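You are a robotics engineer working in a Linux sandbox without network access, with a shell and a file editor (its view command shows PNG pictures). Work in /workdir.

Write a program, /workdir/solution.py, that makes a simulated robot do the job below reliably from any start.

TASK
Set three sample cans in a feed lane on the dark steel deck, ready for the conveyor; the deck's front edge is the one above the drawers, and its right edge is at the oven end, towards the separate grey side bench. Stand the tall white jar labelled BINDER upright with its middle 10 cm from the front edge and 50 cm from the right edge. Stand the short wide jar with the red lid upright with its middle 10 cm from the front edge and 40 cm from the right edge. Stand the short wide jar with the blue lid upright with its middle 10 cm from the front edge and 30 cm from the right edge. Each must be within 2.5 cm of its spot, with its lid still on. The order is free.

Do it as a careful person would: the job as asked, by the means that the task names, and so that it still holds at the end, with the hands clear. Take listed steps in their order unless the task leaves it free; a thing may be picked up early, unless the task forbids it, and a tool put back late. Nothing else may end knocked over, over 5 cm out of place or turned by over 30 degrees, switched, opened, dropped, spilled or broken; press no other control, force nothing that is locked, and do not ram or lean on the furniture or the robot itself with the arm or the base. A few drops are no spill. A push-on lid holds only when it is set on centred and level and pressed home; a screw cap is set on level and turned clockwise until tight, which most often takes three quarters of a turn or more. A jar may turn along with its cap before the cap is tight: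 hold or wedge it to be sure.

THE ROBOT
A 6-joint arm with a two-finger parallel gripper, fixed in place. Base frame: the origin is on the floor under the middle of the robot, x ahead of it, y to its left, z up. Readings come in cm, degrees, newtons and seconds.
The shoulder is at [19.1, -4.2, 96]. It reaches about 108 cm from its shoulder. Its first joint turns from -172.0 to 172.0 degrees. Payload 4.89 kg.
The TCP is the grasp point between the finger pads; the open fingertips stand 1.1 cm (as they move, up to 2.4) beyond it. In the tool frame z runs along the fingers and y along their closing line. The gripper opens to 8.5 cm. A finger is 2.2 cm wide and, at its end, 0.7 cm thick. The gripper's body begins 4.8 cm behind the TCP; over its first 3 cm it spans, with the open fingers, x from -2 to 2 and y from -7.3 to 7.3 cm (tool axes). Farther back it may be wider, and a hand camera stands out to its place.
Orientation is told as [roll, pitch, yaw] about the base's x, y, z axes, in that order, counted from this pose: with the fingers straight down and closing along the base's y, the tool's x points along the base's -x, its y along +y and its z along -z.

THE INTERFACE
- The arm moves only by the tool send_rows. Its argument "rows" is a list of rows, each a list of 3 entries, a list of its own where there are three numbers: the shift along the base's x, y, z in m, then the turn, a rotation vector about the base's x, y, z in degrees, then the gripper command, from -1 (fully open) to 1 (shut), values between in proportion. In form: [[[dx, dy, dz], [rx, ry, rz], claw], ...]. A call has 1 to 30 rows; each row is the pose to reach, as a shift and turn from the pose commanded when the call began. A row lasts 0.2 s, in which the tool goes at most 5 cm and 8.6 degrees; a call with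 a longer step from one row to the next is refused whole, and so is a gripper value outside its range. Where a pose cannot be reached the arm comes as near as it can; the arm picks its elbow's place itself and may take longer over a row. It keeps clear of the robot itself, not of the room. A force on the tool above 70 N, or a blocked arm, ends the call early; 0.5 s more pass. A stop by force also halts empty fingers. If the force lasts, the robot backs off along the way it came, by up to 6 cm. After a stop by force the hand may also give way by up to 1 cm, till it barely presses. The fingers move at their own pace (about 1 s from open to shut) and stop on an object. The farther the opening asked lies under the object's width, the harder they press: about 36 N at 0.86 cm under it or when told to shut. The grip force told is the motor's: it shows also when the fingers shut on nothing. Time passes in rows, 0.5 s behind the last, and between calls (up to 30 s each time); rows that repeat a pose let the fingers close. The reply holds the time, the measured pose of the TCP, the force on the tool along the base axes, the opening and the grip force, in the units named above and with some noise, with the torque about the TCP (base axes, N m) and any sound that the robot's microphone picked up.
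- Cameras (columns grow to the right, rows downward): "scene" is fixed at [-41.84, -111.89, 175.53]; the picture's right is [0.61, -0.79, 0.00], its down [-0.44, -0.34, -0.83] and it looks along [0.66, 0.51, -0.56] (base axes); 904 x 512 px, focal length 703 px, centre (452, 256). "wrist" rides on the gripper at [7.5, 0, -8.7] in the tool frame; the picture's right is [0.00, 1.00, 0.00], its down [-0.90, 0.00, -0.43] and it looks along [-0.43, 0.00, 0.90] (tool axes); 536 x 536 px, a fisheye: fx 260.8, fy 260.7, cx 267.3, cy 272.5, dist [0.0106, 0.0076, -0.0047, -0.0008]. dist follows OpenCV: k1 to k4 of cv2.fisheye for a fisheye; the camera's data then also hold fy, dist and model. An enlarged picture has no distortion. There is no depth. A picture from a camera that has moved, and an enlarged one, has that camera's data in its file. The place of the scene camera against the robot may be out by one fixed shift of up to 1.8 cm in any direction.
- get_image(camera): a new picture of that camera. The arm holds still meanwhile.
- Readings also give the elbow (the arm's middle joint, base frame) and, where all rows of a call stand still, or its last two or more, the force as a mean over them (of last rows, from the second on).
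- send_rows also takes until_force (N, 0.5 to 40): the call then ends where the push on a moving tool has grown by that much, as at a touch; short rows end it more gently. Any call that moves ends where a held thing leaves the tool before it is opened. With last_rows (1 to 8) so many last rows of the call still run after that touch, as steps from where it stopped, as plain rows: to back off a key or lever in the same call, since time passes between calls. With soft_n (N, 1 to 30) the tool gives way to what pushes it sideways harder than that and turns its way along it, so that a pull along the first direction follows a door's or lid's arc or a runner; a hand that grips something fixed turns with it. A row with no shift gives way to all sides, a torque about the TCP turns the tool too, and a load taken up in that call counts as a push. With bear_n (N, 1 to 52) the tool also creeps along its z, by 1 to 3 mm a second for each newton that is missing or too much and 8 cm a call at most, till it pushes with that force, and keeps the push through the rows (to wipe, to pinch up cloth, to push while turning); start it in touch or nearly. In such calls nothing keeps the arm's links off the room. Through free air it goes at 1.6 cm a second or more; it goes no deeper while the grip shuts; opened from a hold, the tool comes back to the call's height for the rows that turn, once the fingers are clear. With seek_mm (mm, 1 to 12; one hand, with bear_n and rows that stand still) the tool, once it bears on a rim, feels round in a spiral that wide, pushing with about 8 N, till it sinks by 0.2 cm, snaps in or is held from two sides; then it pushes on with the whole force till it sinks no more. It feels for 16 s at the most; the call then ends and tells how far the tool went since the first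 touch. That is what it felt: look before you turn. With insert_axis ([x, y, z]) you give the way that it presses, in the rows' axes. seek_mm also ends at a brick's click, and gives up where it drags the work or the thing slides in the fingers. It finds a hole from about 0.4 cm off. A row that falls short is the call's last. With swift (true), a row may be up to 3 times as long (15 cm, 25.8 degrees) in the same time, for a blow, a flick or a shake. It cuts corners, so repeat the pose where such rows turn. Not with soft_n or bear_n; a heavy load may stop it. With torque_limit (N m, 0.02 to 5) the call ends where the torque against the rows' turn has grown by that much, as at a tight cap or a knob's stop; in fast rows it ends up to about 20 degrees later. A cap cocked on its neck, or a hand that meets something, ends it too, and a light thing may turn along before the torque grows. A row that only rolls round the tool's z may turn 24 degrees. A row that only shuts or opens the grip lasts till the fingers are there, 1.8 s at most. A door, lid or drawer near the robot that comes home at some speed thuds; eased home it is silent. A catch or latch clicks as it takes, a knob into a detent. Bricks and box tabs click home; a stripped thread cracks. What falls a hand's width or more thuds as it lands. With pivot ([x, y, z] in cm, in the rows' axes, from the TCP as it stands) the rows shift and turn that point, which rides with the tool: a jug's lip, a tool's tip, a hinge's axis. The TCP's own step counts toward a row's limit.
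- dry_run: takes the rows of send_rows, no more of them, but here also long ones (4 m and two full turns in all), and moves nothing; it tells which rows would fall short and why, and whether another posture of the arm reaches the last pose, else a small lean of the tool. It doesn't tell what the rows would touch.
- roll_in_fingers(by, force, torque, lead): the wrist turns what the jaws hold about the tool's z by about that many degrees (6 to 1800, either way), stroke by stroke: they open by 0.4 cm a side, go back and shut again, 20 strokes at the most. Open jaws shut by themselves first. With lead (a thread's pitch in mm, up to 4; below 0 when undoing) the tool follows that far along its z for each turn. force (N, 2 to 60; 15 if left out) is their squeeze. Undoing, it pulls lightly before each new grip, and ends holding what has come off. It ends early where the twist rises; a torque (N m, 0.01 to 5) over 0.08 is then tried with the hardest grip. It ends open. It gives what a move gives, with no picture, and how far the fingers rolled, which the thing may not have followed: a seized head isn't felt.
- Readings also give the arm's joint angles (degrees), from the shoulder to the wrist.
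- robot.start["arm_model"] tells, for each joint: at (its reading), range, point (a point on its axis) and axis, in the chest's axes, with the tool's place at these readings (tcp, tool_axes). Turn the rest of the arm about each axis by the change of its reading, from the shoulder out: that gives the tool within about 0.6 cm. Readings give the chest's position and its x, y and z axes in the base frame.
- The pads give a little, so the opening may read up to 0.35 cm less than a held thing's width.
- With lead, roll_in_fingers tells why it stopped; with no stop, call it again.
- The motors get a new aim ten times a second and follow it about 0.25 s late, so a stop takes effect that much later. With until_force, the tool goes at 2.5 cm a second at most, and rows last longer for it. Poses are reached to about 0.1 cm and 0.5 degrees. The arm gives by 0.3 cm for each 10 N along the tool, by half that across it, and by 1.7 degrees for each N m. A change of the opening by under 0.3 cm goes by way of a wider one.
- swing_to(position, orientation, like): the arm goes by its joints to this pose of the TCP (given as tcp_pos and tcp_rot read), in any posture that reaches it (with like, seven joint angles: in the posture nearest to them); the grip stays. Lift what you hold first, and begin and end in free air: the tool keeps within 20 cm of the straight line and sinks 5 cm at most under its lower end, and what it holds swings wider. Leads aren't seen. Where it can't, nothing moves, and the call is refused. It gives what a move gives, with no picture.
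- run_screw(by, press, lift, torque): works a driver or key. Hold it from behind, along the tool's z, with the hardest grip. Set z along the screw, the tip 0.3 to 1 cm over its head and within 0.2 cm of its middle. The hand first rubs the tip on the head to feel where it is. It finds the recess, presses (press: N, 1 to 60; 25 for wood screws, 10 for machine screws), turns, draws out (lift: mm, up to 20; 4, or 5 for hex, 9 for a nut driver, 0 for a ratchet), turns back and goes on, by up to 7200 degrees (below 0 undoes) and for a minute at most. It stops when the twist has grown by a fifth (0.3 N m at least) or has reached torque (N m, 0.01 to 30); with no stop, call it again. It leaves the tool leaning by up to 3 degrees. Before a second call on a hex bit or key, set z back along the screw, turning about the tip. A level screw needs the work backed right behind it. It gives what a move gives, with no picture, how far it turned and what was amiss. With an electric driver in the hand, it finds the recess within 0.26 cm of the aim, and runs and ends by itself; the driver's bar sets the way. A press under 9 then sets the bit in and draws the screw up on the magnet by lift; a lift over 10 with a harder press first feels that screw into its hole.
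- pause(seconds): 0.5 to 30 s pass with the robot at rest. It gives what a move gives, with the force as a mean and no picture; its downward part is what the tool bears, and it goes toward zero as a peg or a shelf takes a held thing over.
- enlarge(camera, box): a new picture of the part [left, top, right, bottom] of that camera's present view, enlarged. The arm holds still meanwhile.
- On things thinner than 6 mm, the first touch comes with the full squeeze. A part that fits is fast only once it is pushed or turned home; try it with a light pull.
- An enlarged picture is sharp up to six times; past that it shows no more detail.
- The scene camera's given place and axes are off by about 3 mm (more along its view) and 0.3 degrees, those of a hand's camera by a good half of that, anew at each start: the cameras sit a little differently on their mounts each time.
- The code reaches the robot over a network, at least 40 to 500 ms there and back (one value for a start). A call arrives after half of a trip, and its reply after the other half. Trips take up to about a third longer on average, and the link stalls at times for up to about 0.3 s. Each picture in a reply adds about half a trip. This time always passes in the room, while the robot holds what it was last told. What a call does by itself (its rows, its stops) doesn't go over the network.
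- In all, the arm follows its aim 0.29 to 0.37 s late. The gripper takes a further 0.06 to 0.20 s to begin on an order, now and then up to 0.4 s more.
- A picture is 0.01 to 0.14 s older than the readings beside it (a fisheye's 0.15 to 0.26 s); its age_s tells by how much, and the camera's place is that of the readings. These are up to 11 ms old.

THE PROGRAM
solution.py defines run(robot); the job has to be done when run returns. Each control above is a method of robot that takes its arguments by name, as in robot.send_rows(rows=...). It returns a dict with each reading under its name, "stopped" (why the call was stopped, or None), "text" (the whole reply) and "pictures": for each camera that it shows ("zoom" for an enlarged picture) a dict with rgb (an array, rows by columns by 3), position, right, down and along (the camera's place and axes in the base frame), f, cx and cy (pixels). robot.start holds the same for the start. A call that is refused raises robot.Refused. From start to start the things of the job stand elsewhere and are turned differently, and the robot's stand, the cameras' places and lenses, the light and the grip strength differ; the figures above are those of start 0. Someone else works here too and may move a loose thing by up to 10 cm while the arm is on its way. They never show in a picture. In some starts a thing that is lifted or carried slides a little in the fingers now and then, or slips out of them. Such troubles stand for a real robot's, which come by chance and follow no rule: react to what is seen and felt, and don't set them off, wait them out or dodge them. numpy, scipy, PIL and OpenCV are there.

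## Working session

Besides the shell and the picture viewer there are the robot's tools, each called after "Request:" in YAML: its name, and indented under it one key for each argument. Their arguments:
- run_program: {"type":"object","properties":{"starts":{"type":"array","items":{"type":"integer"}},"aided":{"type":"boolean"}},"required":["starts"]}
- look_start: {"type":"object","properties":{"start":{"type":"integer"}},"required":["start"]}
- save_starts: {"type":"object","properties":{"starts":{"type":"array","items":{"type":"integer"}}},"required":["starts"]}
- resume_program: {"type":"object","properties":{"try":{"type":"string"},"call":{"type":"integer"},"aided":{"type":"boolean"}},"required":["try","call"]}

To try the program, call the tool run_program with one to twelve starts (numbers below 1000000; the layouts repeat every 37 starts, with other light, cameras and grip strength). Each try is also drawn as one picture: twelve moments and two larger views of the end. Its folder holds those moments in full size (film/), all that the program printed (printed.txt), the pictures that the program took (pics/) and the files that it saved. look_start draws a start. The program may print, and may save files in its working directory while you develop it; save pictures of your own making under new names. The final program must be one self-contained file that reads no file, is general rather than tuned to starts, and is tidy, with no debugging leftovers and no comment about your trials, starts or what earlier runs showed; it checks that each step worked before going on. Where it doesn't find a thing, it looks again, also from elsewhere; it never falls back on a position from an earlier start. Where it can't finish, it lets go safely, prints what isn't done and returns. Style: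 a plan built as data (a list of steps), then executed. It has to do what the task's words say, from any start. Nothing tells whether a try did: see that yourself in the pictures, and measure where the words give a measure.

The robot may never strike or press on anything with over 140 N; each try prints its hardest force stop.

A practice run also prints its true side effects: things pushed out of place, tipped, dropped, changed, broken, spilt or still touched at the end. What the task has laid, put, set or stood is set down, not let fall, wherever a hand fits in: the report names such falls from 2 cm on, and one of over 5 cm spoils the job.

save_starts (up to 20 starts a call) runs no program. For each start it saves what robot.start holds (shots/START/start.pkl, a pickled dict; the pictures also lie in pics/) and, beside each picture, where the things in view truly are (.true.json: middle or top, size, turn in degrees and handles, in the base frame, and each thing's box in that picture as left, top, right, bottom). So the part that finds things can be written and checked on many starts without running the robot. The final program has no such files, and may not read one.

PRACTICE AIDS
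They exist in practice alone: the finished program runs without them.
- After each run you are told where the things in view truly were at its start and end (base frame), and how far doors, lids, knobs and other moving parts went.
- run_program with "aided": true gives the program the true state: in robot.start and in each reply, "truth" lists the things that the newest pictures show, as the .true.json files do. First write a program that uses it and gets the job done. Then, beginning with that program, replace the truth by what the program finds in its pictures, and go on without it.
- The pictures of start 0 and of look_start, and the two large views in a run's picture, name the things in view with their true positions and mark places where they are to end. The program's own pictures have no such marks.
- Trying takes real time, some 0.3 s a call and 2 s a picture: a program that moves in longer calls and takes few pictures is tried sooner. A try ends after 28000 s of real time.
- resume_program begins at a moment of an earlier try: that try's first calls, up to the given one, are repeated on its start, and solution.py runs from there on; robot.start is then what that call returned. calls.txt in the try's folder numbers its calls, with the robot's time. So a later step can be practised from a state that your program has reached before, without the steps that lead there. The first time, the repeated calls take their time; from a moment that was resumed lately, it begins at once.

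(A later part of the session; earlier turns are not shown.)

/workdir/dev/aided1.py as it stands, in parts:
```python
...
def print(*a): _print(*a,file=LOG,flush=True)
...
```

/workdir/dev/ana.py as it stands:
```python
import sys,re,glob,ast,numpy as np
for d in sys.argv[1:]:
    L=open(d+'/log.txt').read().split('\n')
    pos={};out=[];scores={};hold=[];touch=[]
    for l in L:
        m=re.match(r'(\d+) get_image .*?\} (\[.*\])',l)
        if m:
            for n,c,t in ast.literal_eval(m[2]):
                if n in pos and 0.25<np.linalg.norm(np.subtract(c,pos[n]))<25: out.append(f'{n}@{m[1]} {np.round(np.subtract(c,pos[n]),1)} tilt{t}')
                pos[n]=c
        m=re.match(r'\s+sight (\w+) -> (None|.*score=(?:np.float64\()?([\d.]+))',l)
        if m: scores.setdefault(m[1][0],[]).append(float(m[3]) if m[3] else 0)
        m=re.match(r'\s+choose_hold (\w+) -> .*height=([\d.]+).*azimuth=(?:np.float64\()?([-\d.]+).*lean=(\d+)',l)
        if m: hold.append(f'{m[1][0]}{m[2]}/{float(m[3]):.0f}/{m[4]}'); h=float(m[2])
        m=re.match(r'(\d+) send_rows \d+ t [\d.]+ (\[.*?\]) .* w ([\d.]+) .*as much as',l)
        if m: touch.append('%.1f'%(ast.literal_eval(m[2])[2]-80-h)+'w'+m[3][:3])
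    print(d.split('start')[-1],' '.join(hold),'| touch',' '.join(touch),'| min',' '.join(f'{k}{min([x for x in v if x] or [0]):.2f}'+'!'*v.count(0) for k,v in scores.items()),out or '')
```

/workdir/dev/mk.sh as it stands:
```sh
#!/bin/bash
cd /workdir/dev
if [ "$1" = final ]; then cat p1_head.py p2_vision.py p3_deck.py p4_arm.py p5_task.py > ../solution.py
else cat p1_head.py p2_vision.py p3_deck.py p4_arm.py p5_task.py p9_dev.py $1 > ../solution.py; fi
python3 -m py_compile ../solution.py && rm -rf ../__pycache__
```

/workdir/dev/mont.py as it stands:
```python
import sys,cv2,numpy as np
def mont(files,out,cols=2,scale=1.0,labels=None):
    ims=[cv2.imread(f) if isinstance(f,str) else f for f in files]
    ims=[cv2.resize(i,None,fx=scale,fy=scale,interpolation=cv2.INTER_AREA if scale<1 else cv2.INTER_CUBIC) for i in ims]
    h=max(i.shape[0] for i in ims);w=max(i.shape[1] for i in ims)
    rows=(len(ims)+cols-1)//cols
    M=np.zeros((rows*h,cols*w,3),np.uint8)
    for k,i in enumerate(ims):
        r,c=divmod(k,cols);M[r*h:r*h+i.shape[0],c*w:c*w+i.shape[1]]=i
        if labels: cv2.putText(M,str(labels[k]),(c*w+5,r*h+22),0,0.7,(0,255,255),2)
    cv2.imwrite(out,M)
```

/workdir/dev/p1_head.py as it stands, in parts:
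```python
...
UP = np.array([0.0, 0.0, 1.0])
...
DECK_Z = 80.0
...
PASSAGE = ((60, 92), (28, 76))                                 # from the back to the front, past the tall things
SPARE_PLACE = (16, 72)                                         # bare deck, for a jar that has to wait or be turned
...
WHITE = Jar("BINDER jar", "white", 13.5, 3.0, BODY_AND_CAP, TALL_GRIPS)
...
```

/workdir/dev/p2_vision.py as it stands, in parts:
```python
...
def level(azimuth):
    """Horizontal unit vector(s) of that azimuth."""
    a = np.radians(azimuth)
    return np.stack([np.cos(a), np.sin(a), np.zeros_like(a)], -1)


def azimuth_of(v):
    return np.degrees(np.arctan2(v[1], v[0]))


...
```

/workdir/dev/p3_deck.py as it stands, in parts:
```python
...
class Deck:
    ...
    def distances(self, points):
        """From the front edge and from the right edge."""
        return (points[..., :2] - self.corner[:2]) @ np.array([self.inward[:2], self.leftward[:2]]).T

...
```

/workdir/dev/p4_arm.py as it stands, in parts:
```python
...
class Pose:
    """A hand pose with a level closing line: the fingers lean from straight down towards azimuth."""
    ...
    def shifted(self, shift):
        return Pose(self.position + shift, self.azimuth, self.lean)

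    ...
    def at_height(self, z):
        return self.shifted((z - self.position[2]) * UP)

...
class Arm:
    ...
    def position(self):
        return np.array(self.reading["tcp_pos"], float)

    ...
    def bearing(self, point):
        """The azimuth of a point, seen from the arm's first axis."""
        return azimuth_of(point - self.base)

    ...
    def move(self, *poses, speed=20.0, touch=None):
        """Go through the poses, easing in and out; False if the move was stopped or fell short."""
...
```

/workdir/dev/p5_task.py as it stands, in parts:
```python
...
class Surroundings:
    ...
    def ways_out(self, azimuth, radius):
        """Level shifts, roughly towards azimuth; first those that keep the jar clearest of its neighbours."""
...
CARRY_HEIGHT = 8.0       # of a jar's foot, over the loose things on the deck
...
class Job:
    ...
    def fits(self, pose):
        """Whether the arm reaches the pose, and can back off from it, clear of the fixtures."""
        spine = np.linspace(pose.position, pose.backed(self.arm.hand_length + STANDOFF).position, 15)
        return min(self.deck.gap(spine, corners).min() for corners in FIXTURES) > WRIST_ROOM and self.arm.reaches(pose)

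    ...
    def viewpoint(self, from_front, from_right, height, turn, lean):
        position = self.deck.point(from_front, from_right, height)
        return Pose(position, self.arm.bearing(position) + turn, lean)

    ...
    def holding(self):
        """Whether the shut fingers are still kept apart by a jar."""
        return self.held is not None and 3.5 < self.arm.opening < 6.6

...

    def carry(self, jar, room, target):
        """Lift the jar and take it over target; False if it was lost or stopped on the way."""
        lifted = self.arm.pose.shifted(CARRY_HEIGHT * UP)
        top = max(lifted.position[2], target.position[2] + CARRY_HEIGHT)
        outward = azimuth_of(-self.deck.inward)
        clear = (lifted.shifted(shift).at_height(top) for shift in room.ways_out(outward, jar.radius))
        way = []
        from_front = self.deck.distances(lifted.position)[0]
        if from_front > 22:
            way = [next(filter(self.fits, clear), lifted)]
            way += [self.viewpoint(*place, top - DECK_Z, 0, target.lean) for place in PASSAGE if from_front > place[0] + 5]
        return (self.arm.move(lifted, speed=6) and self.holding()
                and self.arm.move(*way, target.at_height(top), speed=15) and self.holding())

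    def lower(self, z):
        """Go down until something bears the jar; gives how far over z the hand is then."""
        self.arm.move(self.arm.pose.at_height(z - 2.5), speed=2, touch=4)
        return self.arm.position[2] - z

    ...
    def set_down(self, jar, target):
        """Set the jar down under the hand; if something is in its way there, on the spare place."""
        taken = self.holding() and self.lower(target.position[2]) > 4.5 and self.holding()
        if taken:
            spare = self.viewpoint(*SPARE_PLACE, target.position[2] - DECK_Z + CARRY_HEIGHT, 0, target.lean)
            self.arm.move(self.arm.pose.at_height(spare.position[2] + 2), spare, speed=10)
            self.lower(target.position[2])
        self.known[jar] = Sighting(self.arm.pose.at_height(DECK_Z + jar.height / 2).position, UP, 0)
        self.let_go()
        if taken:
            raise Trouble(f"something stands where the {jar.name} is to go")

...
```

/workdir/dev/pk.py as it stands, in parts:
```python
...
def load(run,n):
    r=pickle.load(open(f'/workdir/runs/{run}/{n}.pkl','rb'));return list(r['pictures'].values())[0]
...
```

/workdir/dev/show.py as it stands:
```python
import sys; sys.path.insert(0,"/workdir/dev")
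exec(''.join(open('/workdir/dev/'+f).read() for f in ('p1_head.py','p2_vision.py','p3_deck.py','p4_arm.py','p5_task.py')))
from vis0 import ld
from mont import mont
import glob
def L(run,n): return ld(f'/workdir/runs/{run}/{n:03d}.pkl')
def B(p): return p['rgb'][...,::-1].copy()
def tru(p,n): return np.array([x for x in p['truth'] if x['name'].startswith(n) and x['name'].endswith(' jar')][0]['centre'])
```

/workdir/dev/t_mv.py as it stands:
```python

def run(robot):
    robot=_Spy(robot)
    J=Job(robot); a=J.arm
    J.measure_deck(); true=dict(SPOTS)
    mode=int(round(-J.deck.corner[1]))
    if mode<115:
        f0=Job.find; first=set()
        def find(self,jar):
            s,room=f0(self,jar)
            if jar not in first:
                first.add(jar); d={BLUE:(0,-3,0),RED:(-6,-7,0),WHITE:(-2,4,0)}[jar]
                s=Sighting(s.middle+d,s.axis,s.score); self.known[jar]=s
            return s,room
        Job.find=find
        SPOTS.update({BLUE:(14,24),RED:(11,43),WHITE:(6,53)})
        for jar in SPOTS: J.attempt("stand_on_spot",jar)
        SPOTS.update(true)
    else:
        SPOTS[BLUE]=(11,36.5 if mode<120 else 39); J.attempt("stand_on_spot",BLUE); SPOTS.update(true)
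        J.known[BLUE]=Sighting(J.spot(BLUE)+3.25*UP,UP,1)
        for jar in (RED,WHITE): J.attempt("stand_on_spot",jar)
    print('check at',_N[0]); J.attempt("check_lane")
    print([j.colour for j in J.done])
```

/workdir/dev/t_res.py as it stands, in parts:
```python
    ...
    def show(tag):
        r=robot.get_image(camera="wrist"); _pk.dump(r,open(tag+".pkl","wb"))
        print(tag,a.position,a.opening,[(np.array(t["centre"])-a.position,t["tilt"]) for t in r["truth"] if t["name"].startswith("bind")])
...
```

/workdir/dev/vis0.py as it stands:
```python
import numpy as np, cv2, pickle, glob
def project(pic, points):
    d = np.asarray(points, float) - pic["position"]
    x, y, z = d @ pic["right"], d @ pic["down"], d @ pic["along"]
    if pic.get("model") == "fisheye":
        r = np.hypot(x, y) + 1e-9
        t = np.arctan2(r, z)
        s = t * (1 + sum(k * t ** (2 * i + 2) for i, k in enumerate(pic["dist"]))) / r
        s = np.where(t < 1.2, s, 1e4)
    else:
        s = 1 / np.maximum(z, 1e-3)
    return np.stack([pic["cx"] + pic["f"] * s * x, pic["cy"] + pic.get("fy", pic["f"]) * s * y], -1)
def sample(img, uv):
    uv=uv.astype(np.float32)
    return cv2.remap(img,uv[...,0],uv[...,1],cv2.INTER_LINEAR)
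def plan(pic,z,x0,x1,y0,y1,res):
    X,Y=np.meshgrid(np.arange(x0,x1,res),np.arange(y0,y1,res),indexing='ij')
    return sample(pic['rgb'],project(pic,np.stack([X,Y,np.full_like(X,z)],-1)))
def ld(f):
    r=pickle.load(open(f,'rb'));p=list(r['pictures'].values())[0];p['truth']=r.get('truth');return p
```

Request:
run_program:
  starts: [3012,3021,3000]
  aided: true

```text
start 3012: the program ran to its end; ended at 297 s after 133 calls; force stops 0; side effects: none; picture: runs/022_start3012/film.png
truly, at the start (base frame, cm): binder jar middle [106.6, 6.3, 86.6], turned 29.0 degrees; front deck strip top [39.0, -25.0, 80.0], turned -90.0 degrees; iron ore jar middle [56.5, -21.3, 83.1], turned -90.0 degrees; limestone jar middle [56.5, -29.8, 83.1], turned -90.0 degrees; jar lid middle [56.5, -29.8, 85.9], turned -90.0 degrees; sponge middle [58.0, -47.3, 81.6]; oven door middle [68.6, -72.1, 114.4], turned to 0.0 degrees (shut 0.0, open 110.0); jar lid middle [56.5, -21.3, 85.9], turned -90.0 degrees
truly, at the end (base frame, cm): binder jar middle [35.4, -57.3, 86.6], turned 45.0 degrees; front deck strip top [39.0, -25.0, 80.0], turned -90.0 degrees; iron ore jar middle [35.8, -67.9, 83.1], turned -48.0 degrees; limestone jar middle [35.8, -77.9, 83.1], turned -114.0 degrees; jar cap middle [35.4, -57.3, 92.6], turned 45.0 degrees; jar lid middle [35.8, -67.9, 85.9], turned -48.0 degrees; jar lid middle [35.8, -77.9, 85.9], turned -114.0 degrees; sponge middle [58.0, -47.3, 81.6]; oven door middle [68.6, -72.1, 114.4], turned to 0.0 degrees (shut 0.0, open 110.0); sample spoon middle [60.0, -38.8, 80.7], turned 0.0 degrees
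truly, parts that move: oven door turns from 0 (shut) to 110 (open) degrees: 0 at the start, 0 to 0 on the way, 0 at the end; bench scale tare button slides from 0 (shut) to 2 (open) mm: -0 at the start, -0 to -0 on the way, -0 at the end; oven temperature dial turns from 0 (shut) to 270 (open) degrees: 0 at the start, 0 to 0 on the way, 0 at the end; oven switch turns from 0 (shut) to 60 (open) degrees: 0 at the start, 0 to 0 on the way, 0 at the end; cup drawer slides from 0 (shut) to 400 (open) mm: 0 at the start, 0 to 0 on the way, 0 at the end; flux cupboard door turns from 0 (shut) to 110 (open) degrees: 0 at the start, 0 to 0 on the way, 0 at the end; emergency stop button slides from 0 (shut) to 8 (open) mm: 0 at the start, 0 to 0 on the way, 0 at the end; front mixer button slides from 0 (shut) to 4 (open) mm: -0 at the start, -0 to -0 on the way, -0 at the end
deck [  25.79 -107.92] yaw 0.03
! pick blue call 16
! pick red call 40
! pick white call 64
check at 81
['blue', 'red', 'white']

start 3021: the program ran to its end; ended at 306 s after 136 calls; force stops 0; side effects: none; picture: runs/022_start3021/film.png
truly, at the start (base frame, cm): binder jar middle [104.5, -9.7, 86.6], turned 104.0 degrees; front deck strip top [34.0, -35.0, 80.0], turned -90.0 degrees; iron ore jar middle [51.5, -38.5, 83.1], turned -90.0 degrees; limestone jar middle [51.5, -47.0, 83.1], turned -90.0 degrees; vial cap middle [50.1, -29.3, 86.5], turned -90.0 degrees; vial cap middle [50.1, -25.1, 86.5], turned -90.0 degrees; jar lid middle [51.5, -38.5, 85.9], turned -90.0 degrees; vial cap middle [50.1, -20.9, 86.5], turned -90.0 degrees; rejected sample vial middle [50.1, -29.3, 83.5], turned -90.0 degrees; dosed sample vial middle [50.1, -25.1, 83.5], turned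 -90.0 degrees; vial cap middle [50.1, -16.7, 86.5], turned -90.0 degrees; jar lid middle [51.5, -47.0, 85.9], turned -90.0 degrees; small vial rack middle [52.2, -23.0, 82.1], turned -90.0 degrees; sample vial middle [50.1, -20.9, 83.5], turned -90.0 degrees; blank vial middle [54.3, -20.9, 83.5], turned -90.0 degrees; sample vial middle [50.1, -16.7, 83.5], turned -90.0 degrees
truly, at the end (base frame, cm): binder jar middle [31.4, -68.0, 86.6], turned 56.0 degrees; front deck strip top [34.0, -35.0, 80.0], turned -90.0 degrees; iron ore jar middle [31.0, -78.0, 83.1], turned -178.0 degrees; limestone jar middle [31.1, -87.9, 83.1], turned -134.0 degrees; jar cap middle [31.4, -68.0, 92.6], turned 56.0 degrees; jar lid middle [31.0, -78.0, 85.9], turned -178.0 degrees; jar lid middle [31.1, -87.9, 85.9], turned -134.0 degrees; sponge middle [53.0, -64.5, 81.6]; sample spoon middle [55.0, -56.0, 80.7], turned 0.0 degrees; oven door middle [63.6, -82.1, 114.4], turned to 0.0 degrees (shut 0.0, open 110.0)
truly, parts that move: oven door turns from 0 (shut) to 110 (open) degrees: 0 at the start, 0 to 0 on the way, 0 at the end; oven temperature dial turns from 0 (shut) to 270 (open) degrees: 0 at the start, 0 to 0 on the way, 0 at the end; oven switch turns from 0 (shut) to 60 (open) degrees: 0 at the start, 0 to 0 on the way, 0 at the end; bench scale tare button slides from 0 (shut) to 2 (open) mm: -0 at the start, -0 to -0 on the way, -0 at the end; flux cupboard door turns from 0 (shut) to 110 (open) degrees: 0 at the start, 0 to 0 on the way, 0 at the end; cup drawer slides from 0 (shut) to 400 (open) mm: 0 at the start, 0 to 0 on the way, 0 at the end; emergency stop button slides from 0 (shut) to 8 (open) mm: 0 at the start, 0 to 0 on the way, 0 at the end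; grams dial turns from 0 (shut) to 100 (open) degrees: 0 at the start, 0 to 0 on the way, 0 at the end
deck [  21.04 -117.94] yaw -0.08
stand_on_spot: something stands where the jar with the red lid is to go
check at 64
['blue', 'red', 'white']

start 3000: the program ran to its end; ended at 307 s after 136 calls; force stops 0; side effects: none; picture: runs/022_start3000/film.png
truly, at the start (base frame, cm): binder jar middle [108.0, 26.0, 86.6], turned -32.0 degrees; front deck strip top [34.0, -40.0, 80.0], turned -90.0 degrees; iron ore jar middle [51.5, -35.8, 83.1], turned -90.0 degrees; limestone jar middle [51.5, -44.3, 83.1], turned -90.0 degrees; vial cap middle [50.1, -26.6, 86.5], turned -90.0 degrees; jar lid middle [51.5, -35.8, 85.9], turned -90.0 degrees; vial cap middle [50.1, -22.4, 86.5], turned -90.0 degrees; jar lid middle [51.5, -44.3, 85.9], turned -90.0 degrees; rejected sample vial middle [50.1, -26.6, 83.5], turned -90.0 degrees; vial cap middle [50.1, -18.2, 86.5], turned -90.0 degrees; dosed sample vial middle [50.1, -22.4, 83.5], turned -90.0 degrees; vial cap middle [50.1, -14.0, 86.5], turned -90.0 degrees; sample vial middle [50.1, -18.2, 83.5], turned -90.0 degrees; small vial rack middle [52.2, -20.3, 82.1], turned -90.0 degrees; blank vial middle [54.3, -18.2, 83.5], turned -90.0 degrees; bench scale tare button middle [61.9, -37.3, 81.9], slid to -0.0 (shut 0.0, open 0.2)
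truly, at the end (base frame, cm): binder jar middle [31.6, -73.6, 86.6], turned -53.0 degrees; front deck strip top [34.0, -40.0, 80.0], turned -90.0 degrees; iron ore jar middle [31.4, -82.7, 83.1], turned -176.0 degrees; limestone jar middle [31.2, -92.9, 83.1], turned -146.0 degrees; jar cap middle [31.6, -73.6, 92.6], turned -53.0 degrees; jar lid middle [31.4, -82.7, 85.9], turned -176.0 degrees; jar lid middle [31.2, -92.9, 85.9], turned -146.0 degrees; sponge middle [53.0, -61.8, 81.6]; oven door middle [63.6, -87.1, 114.4], turned to 0.0 degrees (shut 0.0, open 110.0); sample spoon middle [55.0, -53.3, 80.7], turned 0.0 degrees
truly, parts that move: bench scale tare button slides from 0 (shut) to 2 (open) mm: -0 at the start, -0 to -0 on the way, -0 at the end; oven door turns from 0 (shut) to 110 (open) degrees: 0 at the start, 0 to 0 on the way, 0 at the end; oven temperature dial turns from 0 (shut) to 270 (open) degrees: 0 at the start, 0 to 0 on the way, 0 at the end; oven switch turns from 0 (shut) to 60 (open) degrees: 0 at the start, 0 to 0 on the way, 0 at the end; cup drawer slides from 0 (shut) to 400 (open) mm: 0 at the start, 0 to 0 on the way, 0 at the end; flux cupboard door turns from 0 (shut) to 110 (open) degrees: 0 at the start, 0 to 0 on the way, 0 at the end; emergency stop button slides from 0 (shut) to 8 (open) mm: 0 at the start, 0 to 0 on the way, 0 at the end; rear mixer button slides from 0 (shut) to 4 (open) mm: -0 at the start, -0 to -0 on the way, -0 at the end
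deck [  21.31 -123.01] yaw 0.07
stand_on_spot: something stands where the jar with the red lid is to go
check at 64
['red', 'blue', 'white']
```

```bash
cd /workdir/dev; python3 ana.py ../runs/022_*; sed 's/Hold(grip=Grip(height=/H /; s/width.*cost=[04].*), pose=Pose(position=array//; s/stopped in row.*/STOP/' ../runs/022_start3000/log.txt | awk '/^6[4-9] /{f=1} f' | sed "s/get_image {'camera': 'wrist'} //; s/ F \[.*\] w/ w/; s/send_rows//; s/, axis=array(\[0., 0., 1.\])//" | cut -c1-130 | head -90
```

```text
3000 b4.4/-44/20 r4.4/-43/20 w9.8/19/50 b4.4/-47/20 r4.4/-58/20 w9.8/-110/0 | touch 0.0w5.4 6.5w5.5 0.0w5.5 0.1w5.6 -0.0w5.5 0.1w5.5 -6.8w5.9 0.6w5.9 | min b0.58 r0.74!!! w0.66 ['iron@47 [-14.3 -15.1   0. ] tilt0', 'lime@86 [-1.1 -9.   0. ] tilt0', 'bind@102 [-8.5 -7.7 -3.7] tilt90', 'bind@134 [ -2.5 -22.5   3.7] tilt0']
3012 b4.4/-33/20 b4.4/-46/20 r4.4/-32/20 r4.4/-48/20 w9.8/6/42 w9.8/-6/42 b4.4/-68/20 r4.4/-100/20 w9.8/-135/42 | touch -0.0w5.5 0.1w5.5 0.2w5.6 -0.1w5.5 0.1w5.5 0.4w5.6 | min b0.86 r0.81 w0.81 ['lime@99 [-4.1  6.2  0. ] tilt0', 'iron@115 [-1.1 -2.7  0. ] tilt0', 'bind@131 [ 3.6 -1.8  0. ] tilt0']
3021 b4.4/-46/20 r4.4/-40/20 w9.8/44/42 b4.4/-57/20 r4.4/-56/20 w9.8/-132/0 | touch -0.1w5.5 6.5w5.4 0.0w5.4 0.1w5.9 -0.0w5.5 0.1w5.5 -6.7w5.9 0.4w5.9 | min b0.65 r0.74!!! w0.67 ['iron@47 [-14.6  -7.4   0. ] tilt0', 'lime@86 [-1.  -6.6  0. ] tilt0', 'bind@102 [-7.7 -7.3 -3.7] tilt90', 'bind@134 [ -2.2 -22.    3.7] tilt0']
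64 [('bind', [31.4, -73.0, 86.6], 0), ('iron', [37.2, -50.9, 83.1], 0), ('lime', [32.3, -83.9, 83.1], 0)]
    sight white -> Sighting(middle=array([ 31.54, -72.9 ,  86.75]), score=0.6597055871857127)
65  3 t 145.9 [25.15, -70.1, 104.95] [0.0, -11.8, -19.3] w 8.2 0.1  
66 [('bind', [31.4, -73.0, 86.6], 0), ('iron', [37.2, -50.9, 83.1], 0), ('lime', [32.3, -83.9, 83.1], 0)]
    sight blue -> Sighting(middle=array([ 32.42, -83.95,  83.25]), score=0.5755823460472886)
    sight red -> None
    sight white -> Sighting(middle=array([ 31.54, -72.9 ,  86.75]), score=0.6752563614995004)
67  6 t 153.0 [25.33, -70.03, 104.93] [-0.1, -12.2, -44.6] w 8.2 0.0  
68 [('bind', [31.4, -73.0, 86.6], 0), ('iron', [37.2, -50.9, 83.1], 0), ('lime', [32.3, -83.9, 83.1], 0)]
    sight red -> None
69  10 t 155.9 [25.27, -69.96, 105.02] [-0.1, -12.0, 5.2] w 8.2 0.2  
70 [('bind', [31.4, -73.0, 86.6], 0), ('iron', [37.2, -50.9, 83.1], 0), ('lime', [32.3, -83.9, 83.1], 0)]
    sight red -> None
71  14 t 159.7 [32.4, -84.05, 106.0] [0.3, -10.1, -72.5] w 8.2 0.1  
72 [('bind', [31.4, -73.0, 86.6], 0), ('iron', [37.2, -50.9, 83.1], 0), ('lime', [32.3, -83.9, 83.1], 0)]
    sight blue -> Sighting(middle=array([ 32.52, -84.  ,  83.25]), score=0.77083850679122)
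    choose_hold blue -> H 4.4, ([ 32.52, -84.  ,  84.4 ]), azimuth=np.float64(-47.47140293220197), lean=20), cost=0.30864197530864
73  9 t 162.8 [30.12, -81.4, 93.92] [-0.2, -19.9, -47.2] w 8.2 0.0  
74  3 t 164.3 [30.12, -81.4, 93.92] [-0.2, -19.9, -47.2] w 7.39 0.2  
75 [('bind', [31.4, -73.0, 86.6], 0), ('iron', [37.2, -50.9, 83.1], 0), ('lime', [32.3, -83.9, 83.1], 0)]
    drift blue -> [ 0. -0.  0.]
76  9 t 167.2 [31.14, -82.49, 90.01] [0.3, -20.0, -47.9] w 7.39 0.0  
77 [('bind', [31.4, -73.0, 86.6], 0), ('iron', [37.2, -50.9, 83.1], 0), ('lime', [32.3, -83.9, 83.1], 0)]
    drift blue -> [0.   0.05 0.  ]
78  12 t 170.9 [32.61, -84.02, 84.33] [-0.2, -19.8, -47.2] w 7.39 0.0  
79  3 t 172.6 [32.5, -84.03, 84.37] [-0.2, -19.8, -47.2] w 5.5 23.5  
    pick blue -> True
80  9 t 175.1 [32.56, -83.91, 92.36] [-0.1, -19.8, -47.2] w 5.5 24.1  
81  6 t 177.1 [31.24, -93.05, 92.35] [0.3, -20.4, -74.9] w 5.5 23.8  
    carry blue -> True
82  27 t 182.2 [31.25, -93.11, 84.38] [-0.2, -20.4, -74.7] w 5.5 23.4 STOP
83  3 t 183.9 [31.24, -93.11, 84.38] [-0.2, -20.4, -74.7] w 7.82 0.0  
84  8 t 186.2 [30.42, -89.74, 93.77] [-0.2, -20.5, -74.7] w 7.82 0.1  
85  13 t 189.5 [25.2, -70.05, 104.95] [0.3, -11.9, -19.6] w 7.82 0.1  
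86 [('bind', [31.4, -73.0, 86.6], 0), ('iron', [37.2, -50.9, 83.1], 0), ('lime', [31.2, -92.9, 83.1], 0)]
    sight blue -> Sighting(middle=array([ 31.32, -92.85,  83.25]), score=0.8891369119882071)
87  8 t 192.4 [39.28, -54.33, 105.97] [-0.4, 0.2, -58.8] w 7.82 0.1  
88 [('bind', [31.4, -73.0, 86.6], 0), ('iron', [37.2, -50.9, 83.1], 0), ('lime', [31.2, -92.9, 83.1], 0)]
    sight red -> Sighting(middle=array([ 37.51, -50.8 ,  83.25]), score=0.9065520644187928)
    choose_hold red -> H 4.4, ([ 37.51, -50.8 ,  84.4 ]), azimuth=np.float64(-58.17648496626936), lean=20), cost=0.0)
89  8 t 195.3 [35.89, -47.82, 93.85] [0.3, -19.9, -58.2] w 7.82 0.0  
90  3 t 196.7 [35.88, -47.81, 93.86] [0.3, -19.9, -58.2] w 7.36 0.0  
91 [('bind', [31.4, -73.0, 86.6], 0), ('iron', [37.2, -50.9, 83.1], 0), ('lime', [31.2, -92.9, 83.1], 0)]
    drift red -> [-0.05 -0.15  0.  ]
92  9 t 199.6 [36.31, -49.27, 89.96] [-0.3, -20.1, -58.0] w 7.39 0.0  
93 [('bind', [31.4, -73.0, 86.6], 0), ('iron', [37.2, -50.9, 83.1], 0), ('lime', [31.2, -92.9, 83.1], 0)]
    drift red -> [-0.1 -0.1  0. ]
94  12 t 203.2 [37.44, -50.98, 84.58] [0.2, -19.9, -58.2] w 7.39 0.1  
95  3 t 205.1 [37.43, -50.97, 84.54] [0.2, -19.9, -58.2] w 5.52 23.9  
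    pick red -> True
96  9 t 207.6 [37.39, -51.09, 92.49] [0.2, -19.9, -58.2] w 5.52 23.5  
97  13 t 210.9 [31.19, -82.88, 92.52] [-0.2, -19.9, -128.3] w 5.52 23.5  
    carry red -> True
98  27 t 216.0 [31.32, -82.91, 84.55] [-0.1, -19.9, -128.3] w 5.52 23.1 STOP
99  3 t 217.8 [31.39, -82.86, 84.56] [-0.1, -19.9, -128.3] w 7.81 0.0  
100  8 t 220.2 [33.47, -80.25, 93.93] [0.0, -20.0, -128.2] w 7.81 0.1  
101  21 t 225.1 [25.25, -69.89, 105.12] [0.0, -12.0, -19.4] w 7.81 0.0  
102 [('bind', [22.9, -80.7, 82.9], 90), ('iron', [31.4, -82.7, 83.1], 0), ('lime', [31.2, -92.9, 83.1], 0)]
    sight red -> Sighting(middle=array([ 31.55, -82.8 ,  83.25]), score=0.7431764610002247)
103  3 t 226.7 [25.13, -69.95, 105.01] [0.0, -12.1, -19.5] w 7.81 0.0  
104 [('bind', [22.9, -80.7, 82.9], 90), ('iron', [31.4, -82.7, 83.1], 0), ('lime', [31.2, -92.9, 83.1], 0)]
    sight blue -> Sighting(middle=array([ 31.32, -92.9 ,  83.25]), score=0.8901652715319002)
    sight red -> Sighting(middle=array([ 31.55, -82.8 ,  83.25]), score=0.7444336860477314)
    sight white -> Sighting(middle=array([ 22.89, -80.8 ,  83.  ]), axis=array([-0.34, -0.94,  0.  ]), score=0.6687519132843591)
105  11 t 232.7 [22.91, -80.85, 105.93] [0.3, -9.8, -78.4] w 7.81 0.0  
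106 [('bind', [22.9, -80.7, 82.9], 90), ('iron', [31.4, -82.7, 83.1], 0), ('lime', [31.2, -92.9, 83.1], 0)]
    sight white -> Sighting(middle=array([ 23.04, -80.9 ,  83.  ]), axis=array([-0.35, -0.94,  0.  ]), score=0.7865425637165068)
    choose_hold white -> H 9.8, ([ 21.99, -83.76,  83.  ]), azimuth=np.float64(-110.25000000000001), lean=0), cost=np.float64(5.38
107  10 t 237.5 [22.04, -83.83, 93.11] [-0.2, -0.4, -110.4] w 7.81 0.0  
108  3 t 238.8 [22.04, -83.82, 93.12] [-0.2, -0.4, -110.4] w 7.81 0.0  
109 [('bind', [22.9, -80.7, 82.9], 90), ('iron', [31.4, -82.7, 83.1], 0), ('lime', [31.2, -92.9, 83.1], 0)]
    drift white -> [ 0.11 -0.04  0.  ]
110  9 t 242.0 [21.94, -83.85, 88.88] [0.1, 0.1, -110.4] w 7.81 0.1  
111 [('bind', [22.9, -80.7, 82.9], 90), ('iron', [31.4, -82.7, 83.1], 0), ('lime', [31.2, -92.9, 83.1], 0)]
    drift white -> [ 0.06 -0.02  0.  ]
112  12 t 245.7 [22.12, -83.68, 82.99] [0.1, 0.1, -109.9] w 7.81 0.1  
113  3 t 248.2 [22.12, -83.68, 83.0] [0.1, 0.0, -109.9] w 5.96 23.7  
    pick white -> True
114  9 t 250.8 [22.16, -83.71, 91.01] [-0.2, 0.3, -109.9] w 5.96 23.7  
115  18 t 255.1 [37.13, -51.12, 91.17] [-0.1, -0.2, -0.1] w 5.96 23.8  
    carry white -> True
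116  27 t 260.2 [37.2, -51.06, 82.99] [0.0, -0.1, -0.1] w 5.96 23.5 STOP
117  3 t 261.9 [37.2, -51.06, 82.99] [0.0, -0.1, -0.1] w 8.27 0.0  
118  8 t 264.2 [37.27, -50.97, 92.86] [-0.1, -0.1, -0.1] w 8.27 0.0  
119  14 t 267.7 [39.15, -54.44, 106.14] [0.1, 0.0, -58.5] w 8.27 0.0  
120 [('bind', [34.1, -51.1, 82.9], 90), ('iron', [31.4, -82.7, 83.1], 0), ('lime', [31.2, -92.9, 83.1], 0)]
    sight white -> Sighting(middle=array([ 34.6 , -51.06,  83.  ]), axis=array([1.  , 0.03, 0.  ]), score=0.9348059991602766)
    choose_hold white -> H 9.8, ([ 37.65, -50.98,  83.  ]), azimuth=np.float64(1.5), lean=-50), cost=0.0)
121  17 t 273.7 [45.32, -50.83, 89.42] [0.0, 49.8, 1.4] w 8.27 0.0  
122  3 t 275.2 [45.31, -50.84, 89.43] [0.0, 49.8, 1.3] w 7.88 0.1  
```

```bash
cd /workdir/dev; python3 - <<'E'
s=open('p5_task.py').read()
a=s.index("    def carry(self"); b=s.index("    def lower(self")
s=s[:a]+'''    def detour(self, jar, start, end):
        """Poses that take a carried jar behind the tall one, if that stands between start and end."""
        if jar is WHITE or WHITE not in self.known:
            return []
        tall = self.known[WHITE].middle
        gaps = np.linalg.norm((np.linspace(start.position, end.position) - tall)[:, :2], axis=1)
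        if gaps.min() > min(9, gaps[0], gaps[-1]) - 0.5:
            return []
        ahead = np.sign((end.position - start.position) @ self.deck.leftward) * self.deck.leftward
        return [Pose(tall + 11 * self.deck.inward + side * ahead, pose.azimuth, pose.lean).at_height(end.position[2])
                for pose, side in ((start, -9), (end, 9))]

    def carry(self, jar, room, target):
        """Lift the jar and take it over target; False if it was lost or stopped on the way."""
        lifted = self.arm.pose.shifted(CARRY_HEIGHT * UP)
        top = max(lifted.position[2], target.position[2] + CARRY_HEIGHT)
        way, over = [], target.at_height(top)
        from_front = self.deck.distances(lifted.position)[0]
        if from_front > 22:
            shifts = room.ways_out(azimuth_of(-self.deck.inward), jar.radius)
            way = [next(filter(self.fits, (lifted.shifted(shift).at_height(top) for shift in shifts)), lifted)]
            way += [self.viewpoint(*place, top - DECK_Z, 0, target.lean)
                    for place in PASSAGE if from_front > place[0] + 5]
        way += self.detour(jar, way[-1] if way else lifted, over)
        return (self.arm.move(lifted, speed=6) and self.holding()
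                and self.arm.move(*way, over, speed=15) and self.holding())

'''+s[b:]
s=s.replace('''            spare = self.viewpoint(*SPARE_PLACE, target.position[2] - DECK_Z + CARRY_HEIGHT, 0, target.lean)
            self.arm.move(self.arm.pose.at_height(spare.position[2] + 2), spare, speed=10)
''','''            spare = self.viewpoint(*SPARE_PLACE, target.position[2] - DECK_Z + CARRY_HEIGHT, 0, target.lean)
            lifted = self.arm.pose.at_height(spare.position[2] + 1)
            self.arm.move(lifted, *self.detour(jar, lifted, spare), spare, speed=10)
''')
open('p5_task.py','w').write(s)
E
./mk.sh t_mv.py
```

```text
(no output)
```

Request:
run_program:
  starts: [3021,3000]
  aided: true

```text
start 3021: the program ran to its end; ended at 225 s after 104 calls; force stops 0; side effects: none; picture: runs/023_start3021/film.png
truly, at the start (base frame, cm): binder jar middle [104.5, -9.7, 86.6], turned 104.0 degrees; front deck strip top [34.0, -35.0, 80.0], turned -90.0 degrees; iron ore jar middle [51.5, -38.5, 83.1], turned -90.0 degrees; limestone jar middle [51.5, -47.0, 83.1], turned -90.0 degrees; vial cap middle [50.1, -29.3, 86.5], turned -90.0 degrees; vial cap middle [50.1, -25.1, 86.5], turned -90.0 degrees; jar lid middle [51.5, -38.5, 85.9], turned -90.0 degrees; vial cap middle [50.1, -20.9, 86.5], turned -90.0 degrees; rejected sample vial middle [50.1, -29.3, 83.5], turned -90.0 degrees; dosed sample vial middle [50.1, -25.1, 83.5], turned -90.0 degrees; vial cap middle [50.1, -16.7, 86.5], turned -90.0 degrees; jar lid middle [51.5, -47.0, 85.9], turned -90.0 degrees; small vial rack middle [52.2, -23.0, 82.1], turned -90.0 degrees; sample vial middle [50.1, -20.9, 83.5], turned -90.0 degrees; blank vial middle [54.3,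 -20.9, 83.5], turned -90.0 degrees; sample vial middle [50.1, -16.7, 83.5], turned -90.0 degrees
truly, at the end (base frame, cm): binder jar middle [31.0, -67.6, 86.6], turned 3.0 degrees; front deck strip top [34.0, -35.0, 80.0], turned -90.0 degrees; iron ore jar middle [31.0, -78.1, 83.1], turned -176.0 degrees; limestone jar middle [31.0, -87.9, 83.1], turned -132.0 degrees; jar cap middle [31.0, -67.6, 92.6], turned 3.0 degrees; jar lid middle [31.0, -78.1, 85.9], turned -176.0 degrees; jar lid middle [31.0, -87.9, 85.9], turned -132.0 degrees; sponge middle [53.0, -64.5, 81.6]; sample spoon middle [55.0, -56.0, 80.7], turned 0.0 degrees; oven door middle [63.6, -82.1, 114.4], turned to 0.0 degrees (shut 0.0, open 110.0)
truly, parts that move: oven door turns from 0 (shut) to 110 (open) degrees: 0 at the start, 0 to 0 on the way, 0 at the end; oven temperature dial turns from 0 (shut) to 270 (open) degrees: 0 at the start, 0 to 0 on the way, 0 at the end; oven switch turns from 0 (shut) to 60 (open) degrees: 0 at the start, 0 to 0 on the way, 0 at the end; bench scale tare button slides from 0 (shut) to 2 (open) mm: -0 at the start, -0 to -0 on the way, -0 at the end; flux cupboard door turns from 0 (shut) to 110 (open) degrees: 0 at the start, 0 to 0 on the way, 0 at the end; cup drawer slides from 0 (shut) to 400 (open) mm: 0 at the start, 0 to 0 on the way, 0 at the end; emergency stop button slides from 0 (shut) to 8 (open) mm: 0 at the start, 0 to 0 on the way, 0 at the end; grams dial turns from 0 (shut) to 100 (open) degrees: 0 at the start, 0 to 0 on the way, 0 at the end
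deck [  20.92 -117.92] yaw -0.16
stand_on_spot: something stands where the jar with the red lid is to go
check at 64
['red', 'white', 'blue']

start 3000: the program ran to its end; ended at 230 s after 104 calls; force stops 0; side effects: none; picture: runs/023_start3000/film.png
truly, at the start (base frame, cm): binder jar middle [108.0, 26.0, 86.6], turned -32.0 degrees; front deck strip top [34.0, -40.0, 80.0], turned -90.0 degrees; iron ore jar middle [51.5, -35.8, 83.1], turned -90.0 degrees; limestone jar middle [51.5, -44.3, 83.1], turned -90.0 degrees; vial cap middle [50.1, -26.6, 86.5], turned -90.0 degrees; jar lid middle [51.5, -35.8, 85.9], turned -90.0 degrees; vial cap middle [50.1, -22.4, 86.5], turned -90.0 degrees; jar lid middle [51.5, -44.3, 85.9], turned -90.0 degrees; rejected sample vial middle [50.1, -26.6, 83.5], turned -90.0 degrees; vial cap middle [50.1, -18.2, 86.5], turned -90.0 degrees; dosed sample vial middle [50.1, -22.4, 83.5], turned -90.0 degrees; vial cap middle [50.1, -14.0, 86.5], turned -90.0 degrees; sample vial middle [50.1, -18.2, 83.5], turned -90.0 degrees; small vial rack middle [52.2, -20.3, 82.1], turned -90.0 degrees; blank vial middle [54.3, -18.2, 83.5], turned -90.0 degrees; bench scale tare button middle [61.9, -37.3, 81.9], slid to -0.0 (shut 0.0, open 0.2)
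truly, at the end (base frame, cm): binder jar middle [31.3, -73.1, 86.6], turned -122.0 degrees; front deck strip top [34.0, -40.0, 80.0], turned -90.0 degrees; iron ore jar middle [31.4, -82.8, 83.1], turned -179.0 degrees; limestone jar middle [31.2, -92.8, 83.1], turned -145.0 degrees; jar cap middle [31.3, -73.1, 92.6], turned -122.0 degrees; jar lid middle [31.4, -82.8, 85.9], turned -179.0 degrees; jar lid middle [31.2, -92.8, 85.9], turned -145.0 degrees; sponge middle [53.0, -61.8, 81.6]; oven door middle [63.6, -87.1, 114.4], turned to 0.0 degrees (shut 0.0, open 110.0); sample spoon middle [55.0, -53.3, 80.7], turned 0.0 degrees
truly, parts that move: bench scale tare button slides from 0 (shut) to 2 (open) mm: -0 at the start, -0 to -0 on the way, -0 at the end; oven door turns from 0 (shut) to 110 (open) degrees: 0 at the start, 0 to 0 on the way, 0 at the end; oven temperature dial turns from 0 (shut) to 270 (open) degrees: 0 at the start, 0 to 0 on the way, 0 at the end; oven switch turns from 0 (shut) to 60 (open) degrees: 0 at the start, 0 to 0 on the way, 0 at the end; cup drawer slides from 0 (shut) to 400 (open) mm: 0 at the start, 0 to 0 on the way, 0 at the end; flux cupboard door turns from 0 (shut) to 110 (open) degrees: 0 at the start, 0 to 0 on the way, 0 at the end; emergency stop button slides from 0 (shut) to 8 (open) mm: 0 at the start, 0 to 0 on the way, 0 at the end; rear mixer button slides from 0 (shut) to 4 (open) mm: -0 at the start, -0 to -0 on the way, -0 at the end
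deck [  21.34 -123.  ] yaw 0.10
stand_on_spot: something stands where the jar with the red lid is to go
check at 64
['blue', 'red', 'white']
```

```bash
cd /workdir/dev; python3 ana.py ../runs/023_*
```

```text
3000 b4.4/-44/20 r4.4/-38/20 w9.8/19/50 b4.4/-47/20 r4.4/-58/20 | touch 0.0w5.4 6.4w5.3 -0.1w5.3 -0.1w5.9 -0.0w5.5 0.1w5.5 | min b0.57 r0.74!!! w0.66 ['iron@47 [-14.3 -14.9   0. ] tilt0', 'lime@86 [-1.1 -8.9  0. ] tilt0']
3021 b4.4/-46/20 r4.4/-40/20 w9.8/24/42 b4.4/-57/20 r4.4/-56/20 | touch -0.1w5.5 6.5w5.4 0.0w5.4 0.4w5.7 -0.0w5.5 0.0w5.5 | min b0.66 r0.75!!! w0.69 ['iron@47 [-14.7  -7.3   0. ] tilt0', 'lime@86 [-1.1 -6.6  0. ] tilt0']
```

```bash
cd /workdir/dev; cat > t_reach.py <<'E'
exec(open('/workdir/dev/show.py').read())
import pickle,json,random
class R: pass
rob=R(); rob.start=pickle.load(open('/workdir/shots/0/start.pkl','rb')); J=Job(rob)
lay=[]
for s in range(37):
    T=[]
    for f in glob.glob(f'/workdir/shots/{s}/pics/*.true.json'):
        t=json.load(open(f)); T+= t if isinstance(t,list) else t.get('things',[])
    w=[x for x in T if x['name']=='binder jar']; st=[x for x in T if x['name'].startswith('front deck')]
    if w and st:
        c=st[0].get('top') or st[0]['centre']; lay.append((s,np.array(w[0]['centre']),np.array([c[0]-13,c[1]-83,80.])))
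print(len(lay))
def ok(foot,leans):
    for lean in leans:
        for turn in (0,15,-15,30,-30,45,-45,60,-60):
            for h in (9.8,13):
                p=Pose(foot+h*UP,J.arm.bearing(foot)+turn,lean)
                if J.fits(p) and J.fits(p.shifted(8*UP)): return True
    return False
def view(m):
    return any(J.fits(Pose(m-back*level(J.arm.bearing(m)+t),J.arm.bearing(m)+t,lean).at_height(106)) for lean,back in ((0, -4), (10, 0), (20, 4), (30, 8), (40, 12), (45, 16), (50, 20)) for t in (0,10,-10,20,-20,35,-35))
tot=np.zeros(4)
for s,w,c in lay:
    J.deck=Deck(c,level(0.)); r=np.zeros(4)
    for a in range(0,360,30):
        for d in (5,10):
            f=w*[1,1,0]+80*UP+d*level(float(a)); r+=[1,ok(f,(42,50,58)),ok(f,(42,50,58,66,74)),view(f)]
    tot+=r
    if r.min()<24: print(s,J.deck.distances(w).round(),round(np.linalg.norm((w-J.arm.base)[:2])),r)
print(tot)
E
python3 t_reach.py
```

```text
37
1 [ 86. 144.] 106 [24. 14. 14. 24.]
3 [ 87. 149.] 105 [24. 14. 15. 24.]
7 [ 79. 144.] 102 [24. 16. 16. 24.]
8 [ 66. 137.] 84 [24. 21. 21. 24.]
9 [ 91. 104.] 107 [24. 14. 14. 24.]
12 [ 90. 134.] 106 [24. 15. 15. 24.]
13 [ 71. 140.] 92 [24. 19. 19. 24.]
15 [ 81. 114.] 101 [24. 21. 21. 24.]
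16 [ 72. 145.] 93 [24. 15. 15. 24.]
18 [ 88. 124.] 103 [24. 19. 20. 24.]
19 [ 84. 135.] 102 [24. 20. 20. 24.]
21 [ 80. 138.] 100 [24. 22. 22. 24.]
23 [ 82. 132.] 104 [24. 18. 19. 24.]
24 [ 84. 108.] 99 [24. 22. 23. 24.]
25 [ 82. 136.] 103 [24. 18. 20. 24.]
26 [ 72. 140.] 92 [24. 19. 19. 24.]
27 [ 83. 151.] 105 [24. 11. 12. 24.]
30 [ 90. 137.] 106 [24. 15. 15. 24.]
31 [ 84. 124.] 99 [24. 22. 22. 24.]
35 [ 82. 134.] 103 [24. 20. 20. 24.]
36 [ 86. 106.] 101 [24. 21. 21. 24.]
[888. 760. 767. 888.]
```

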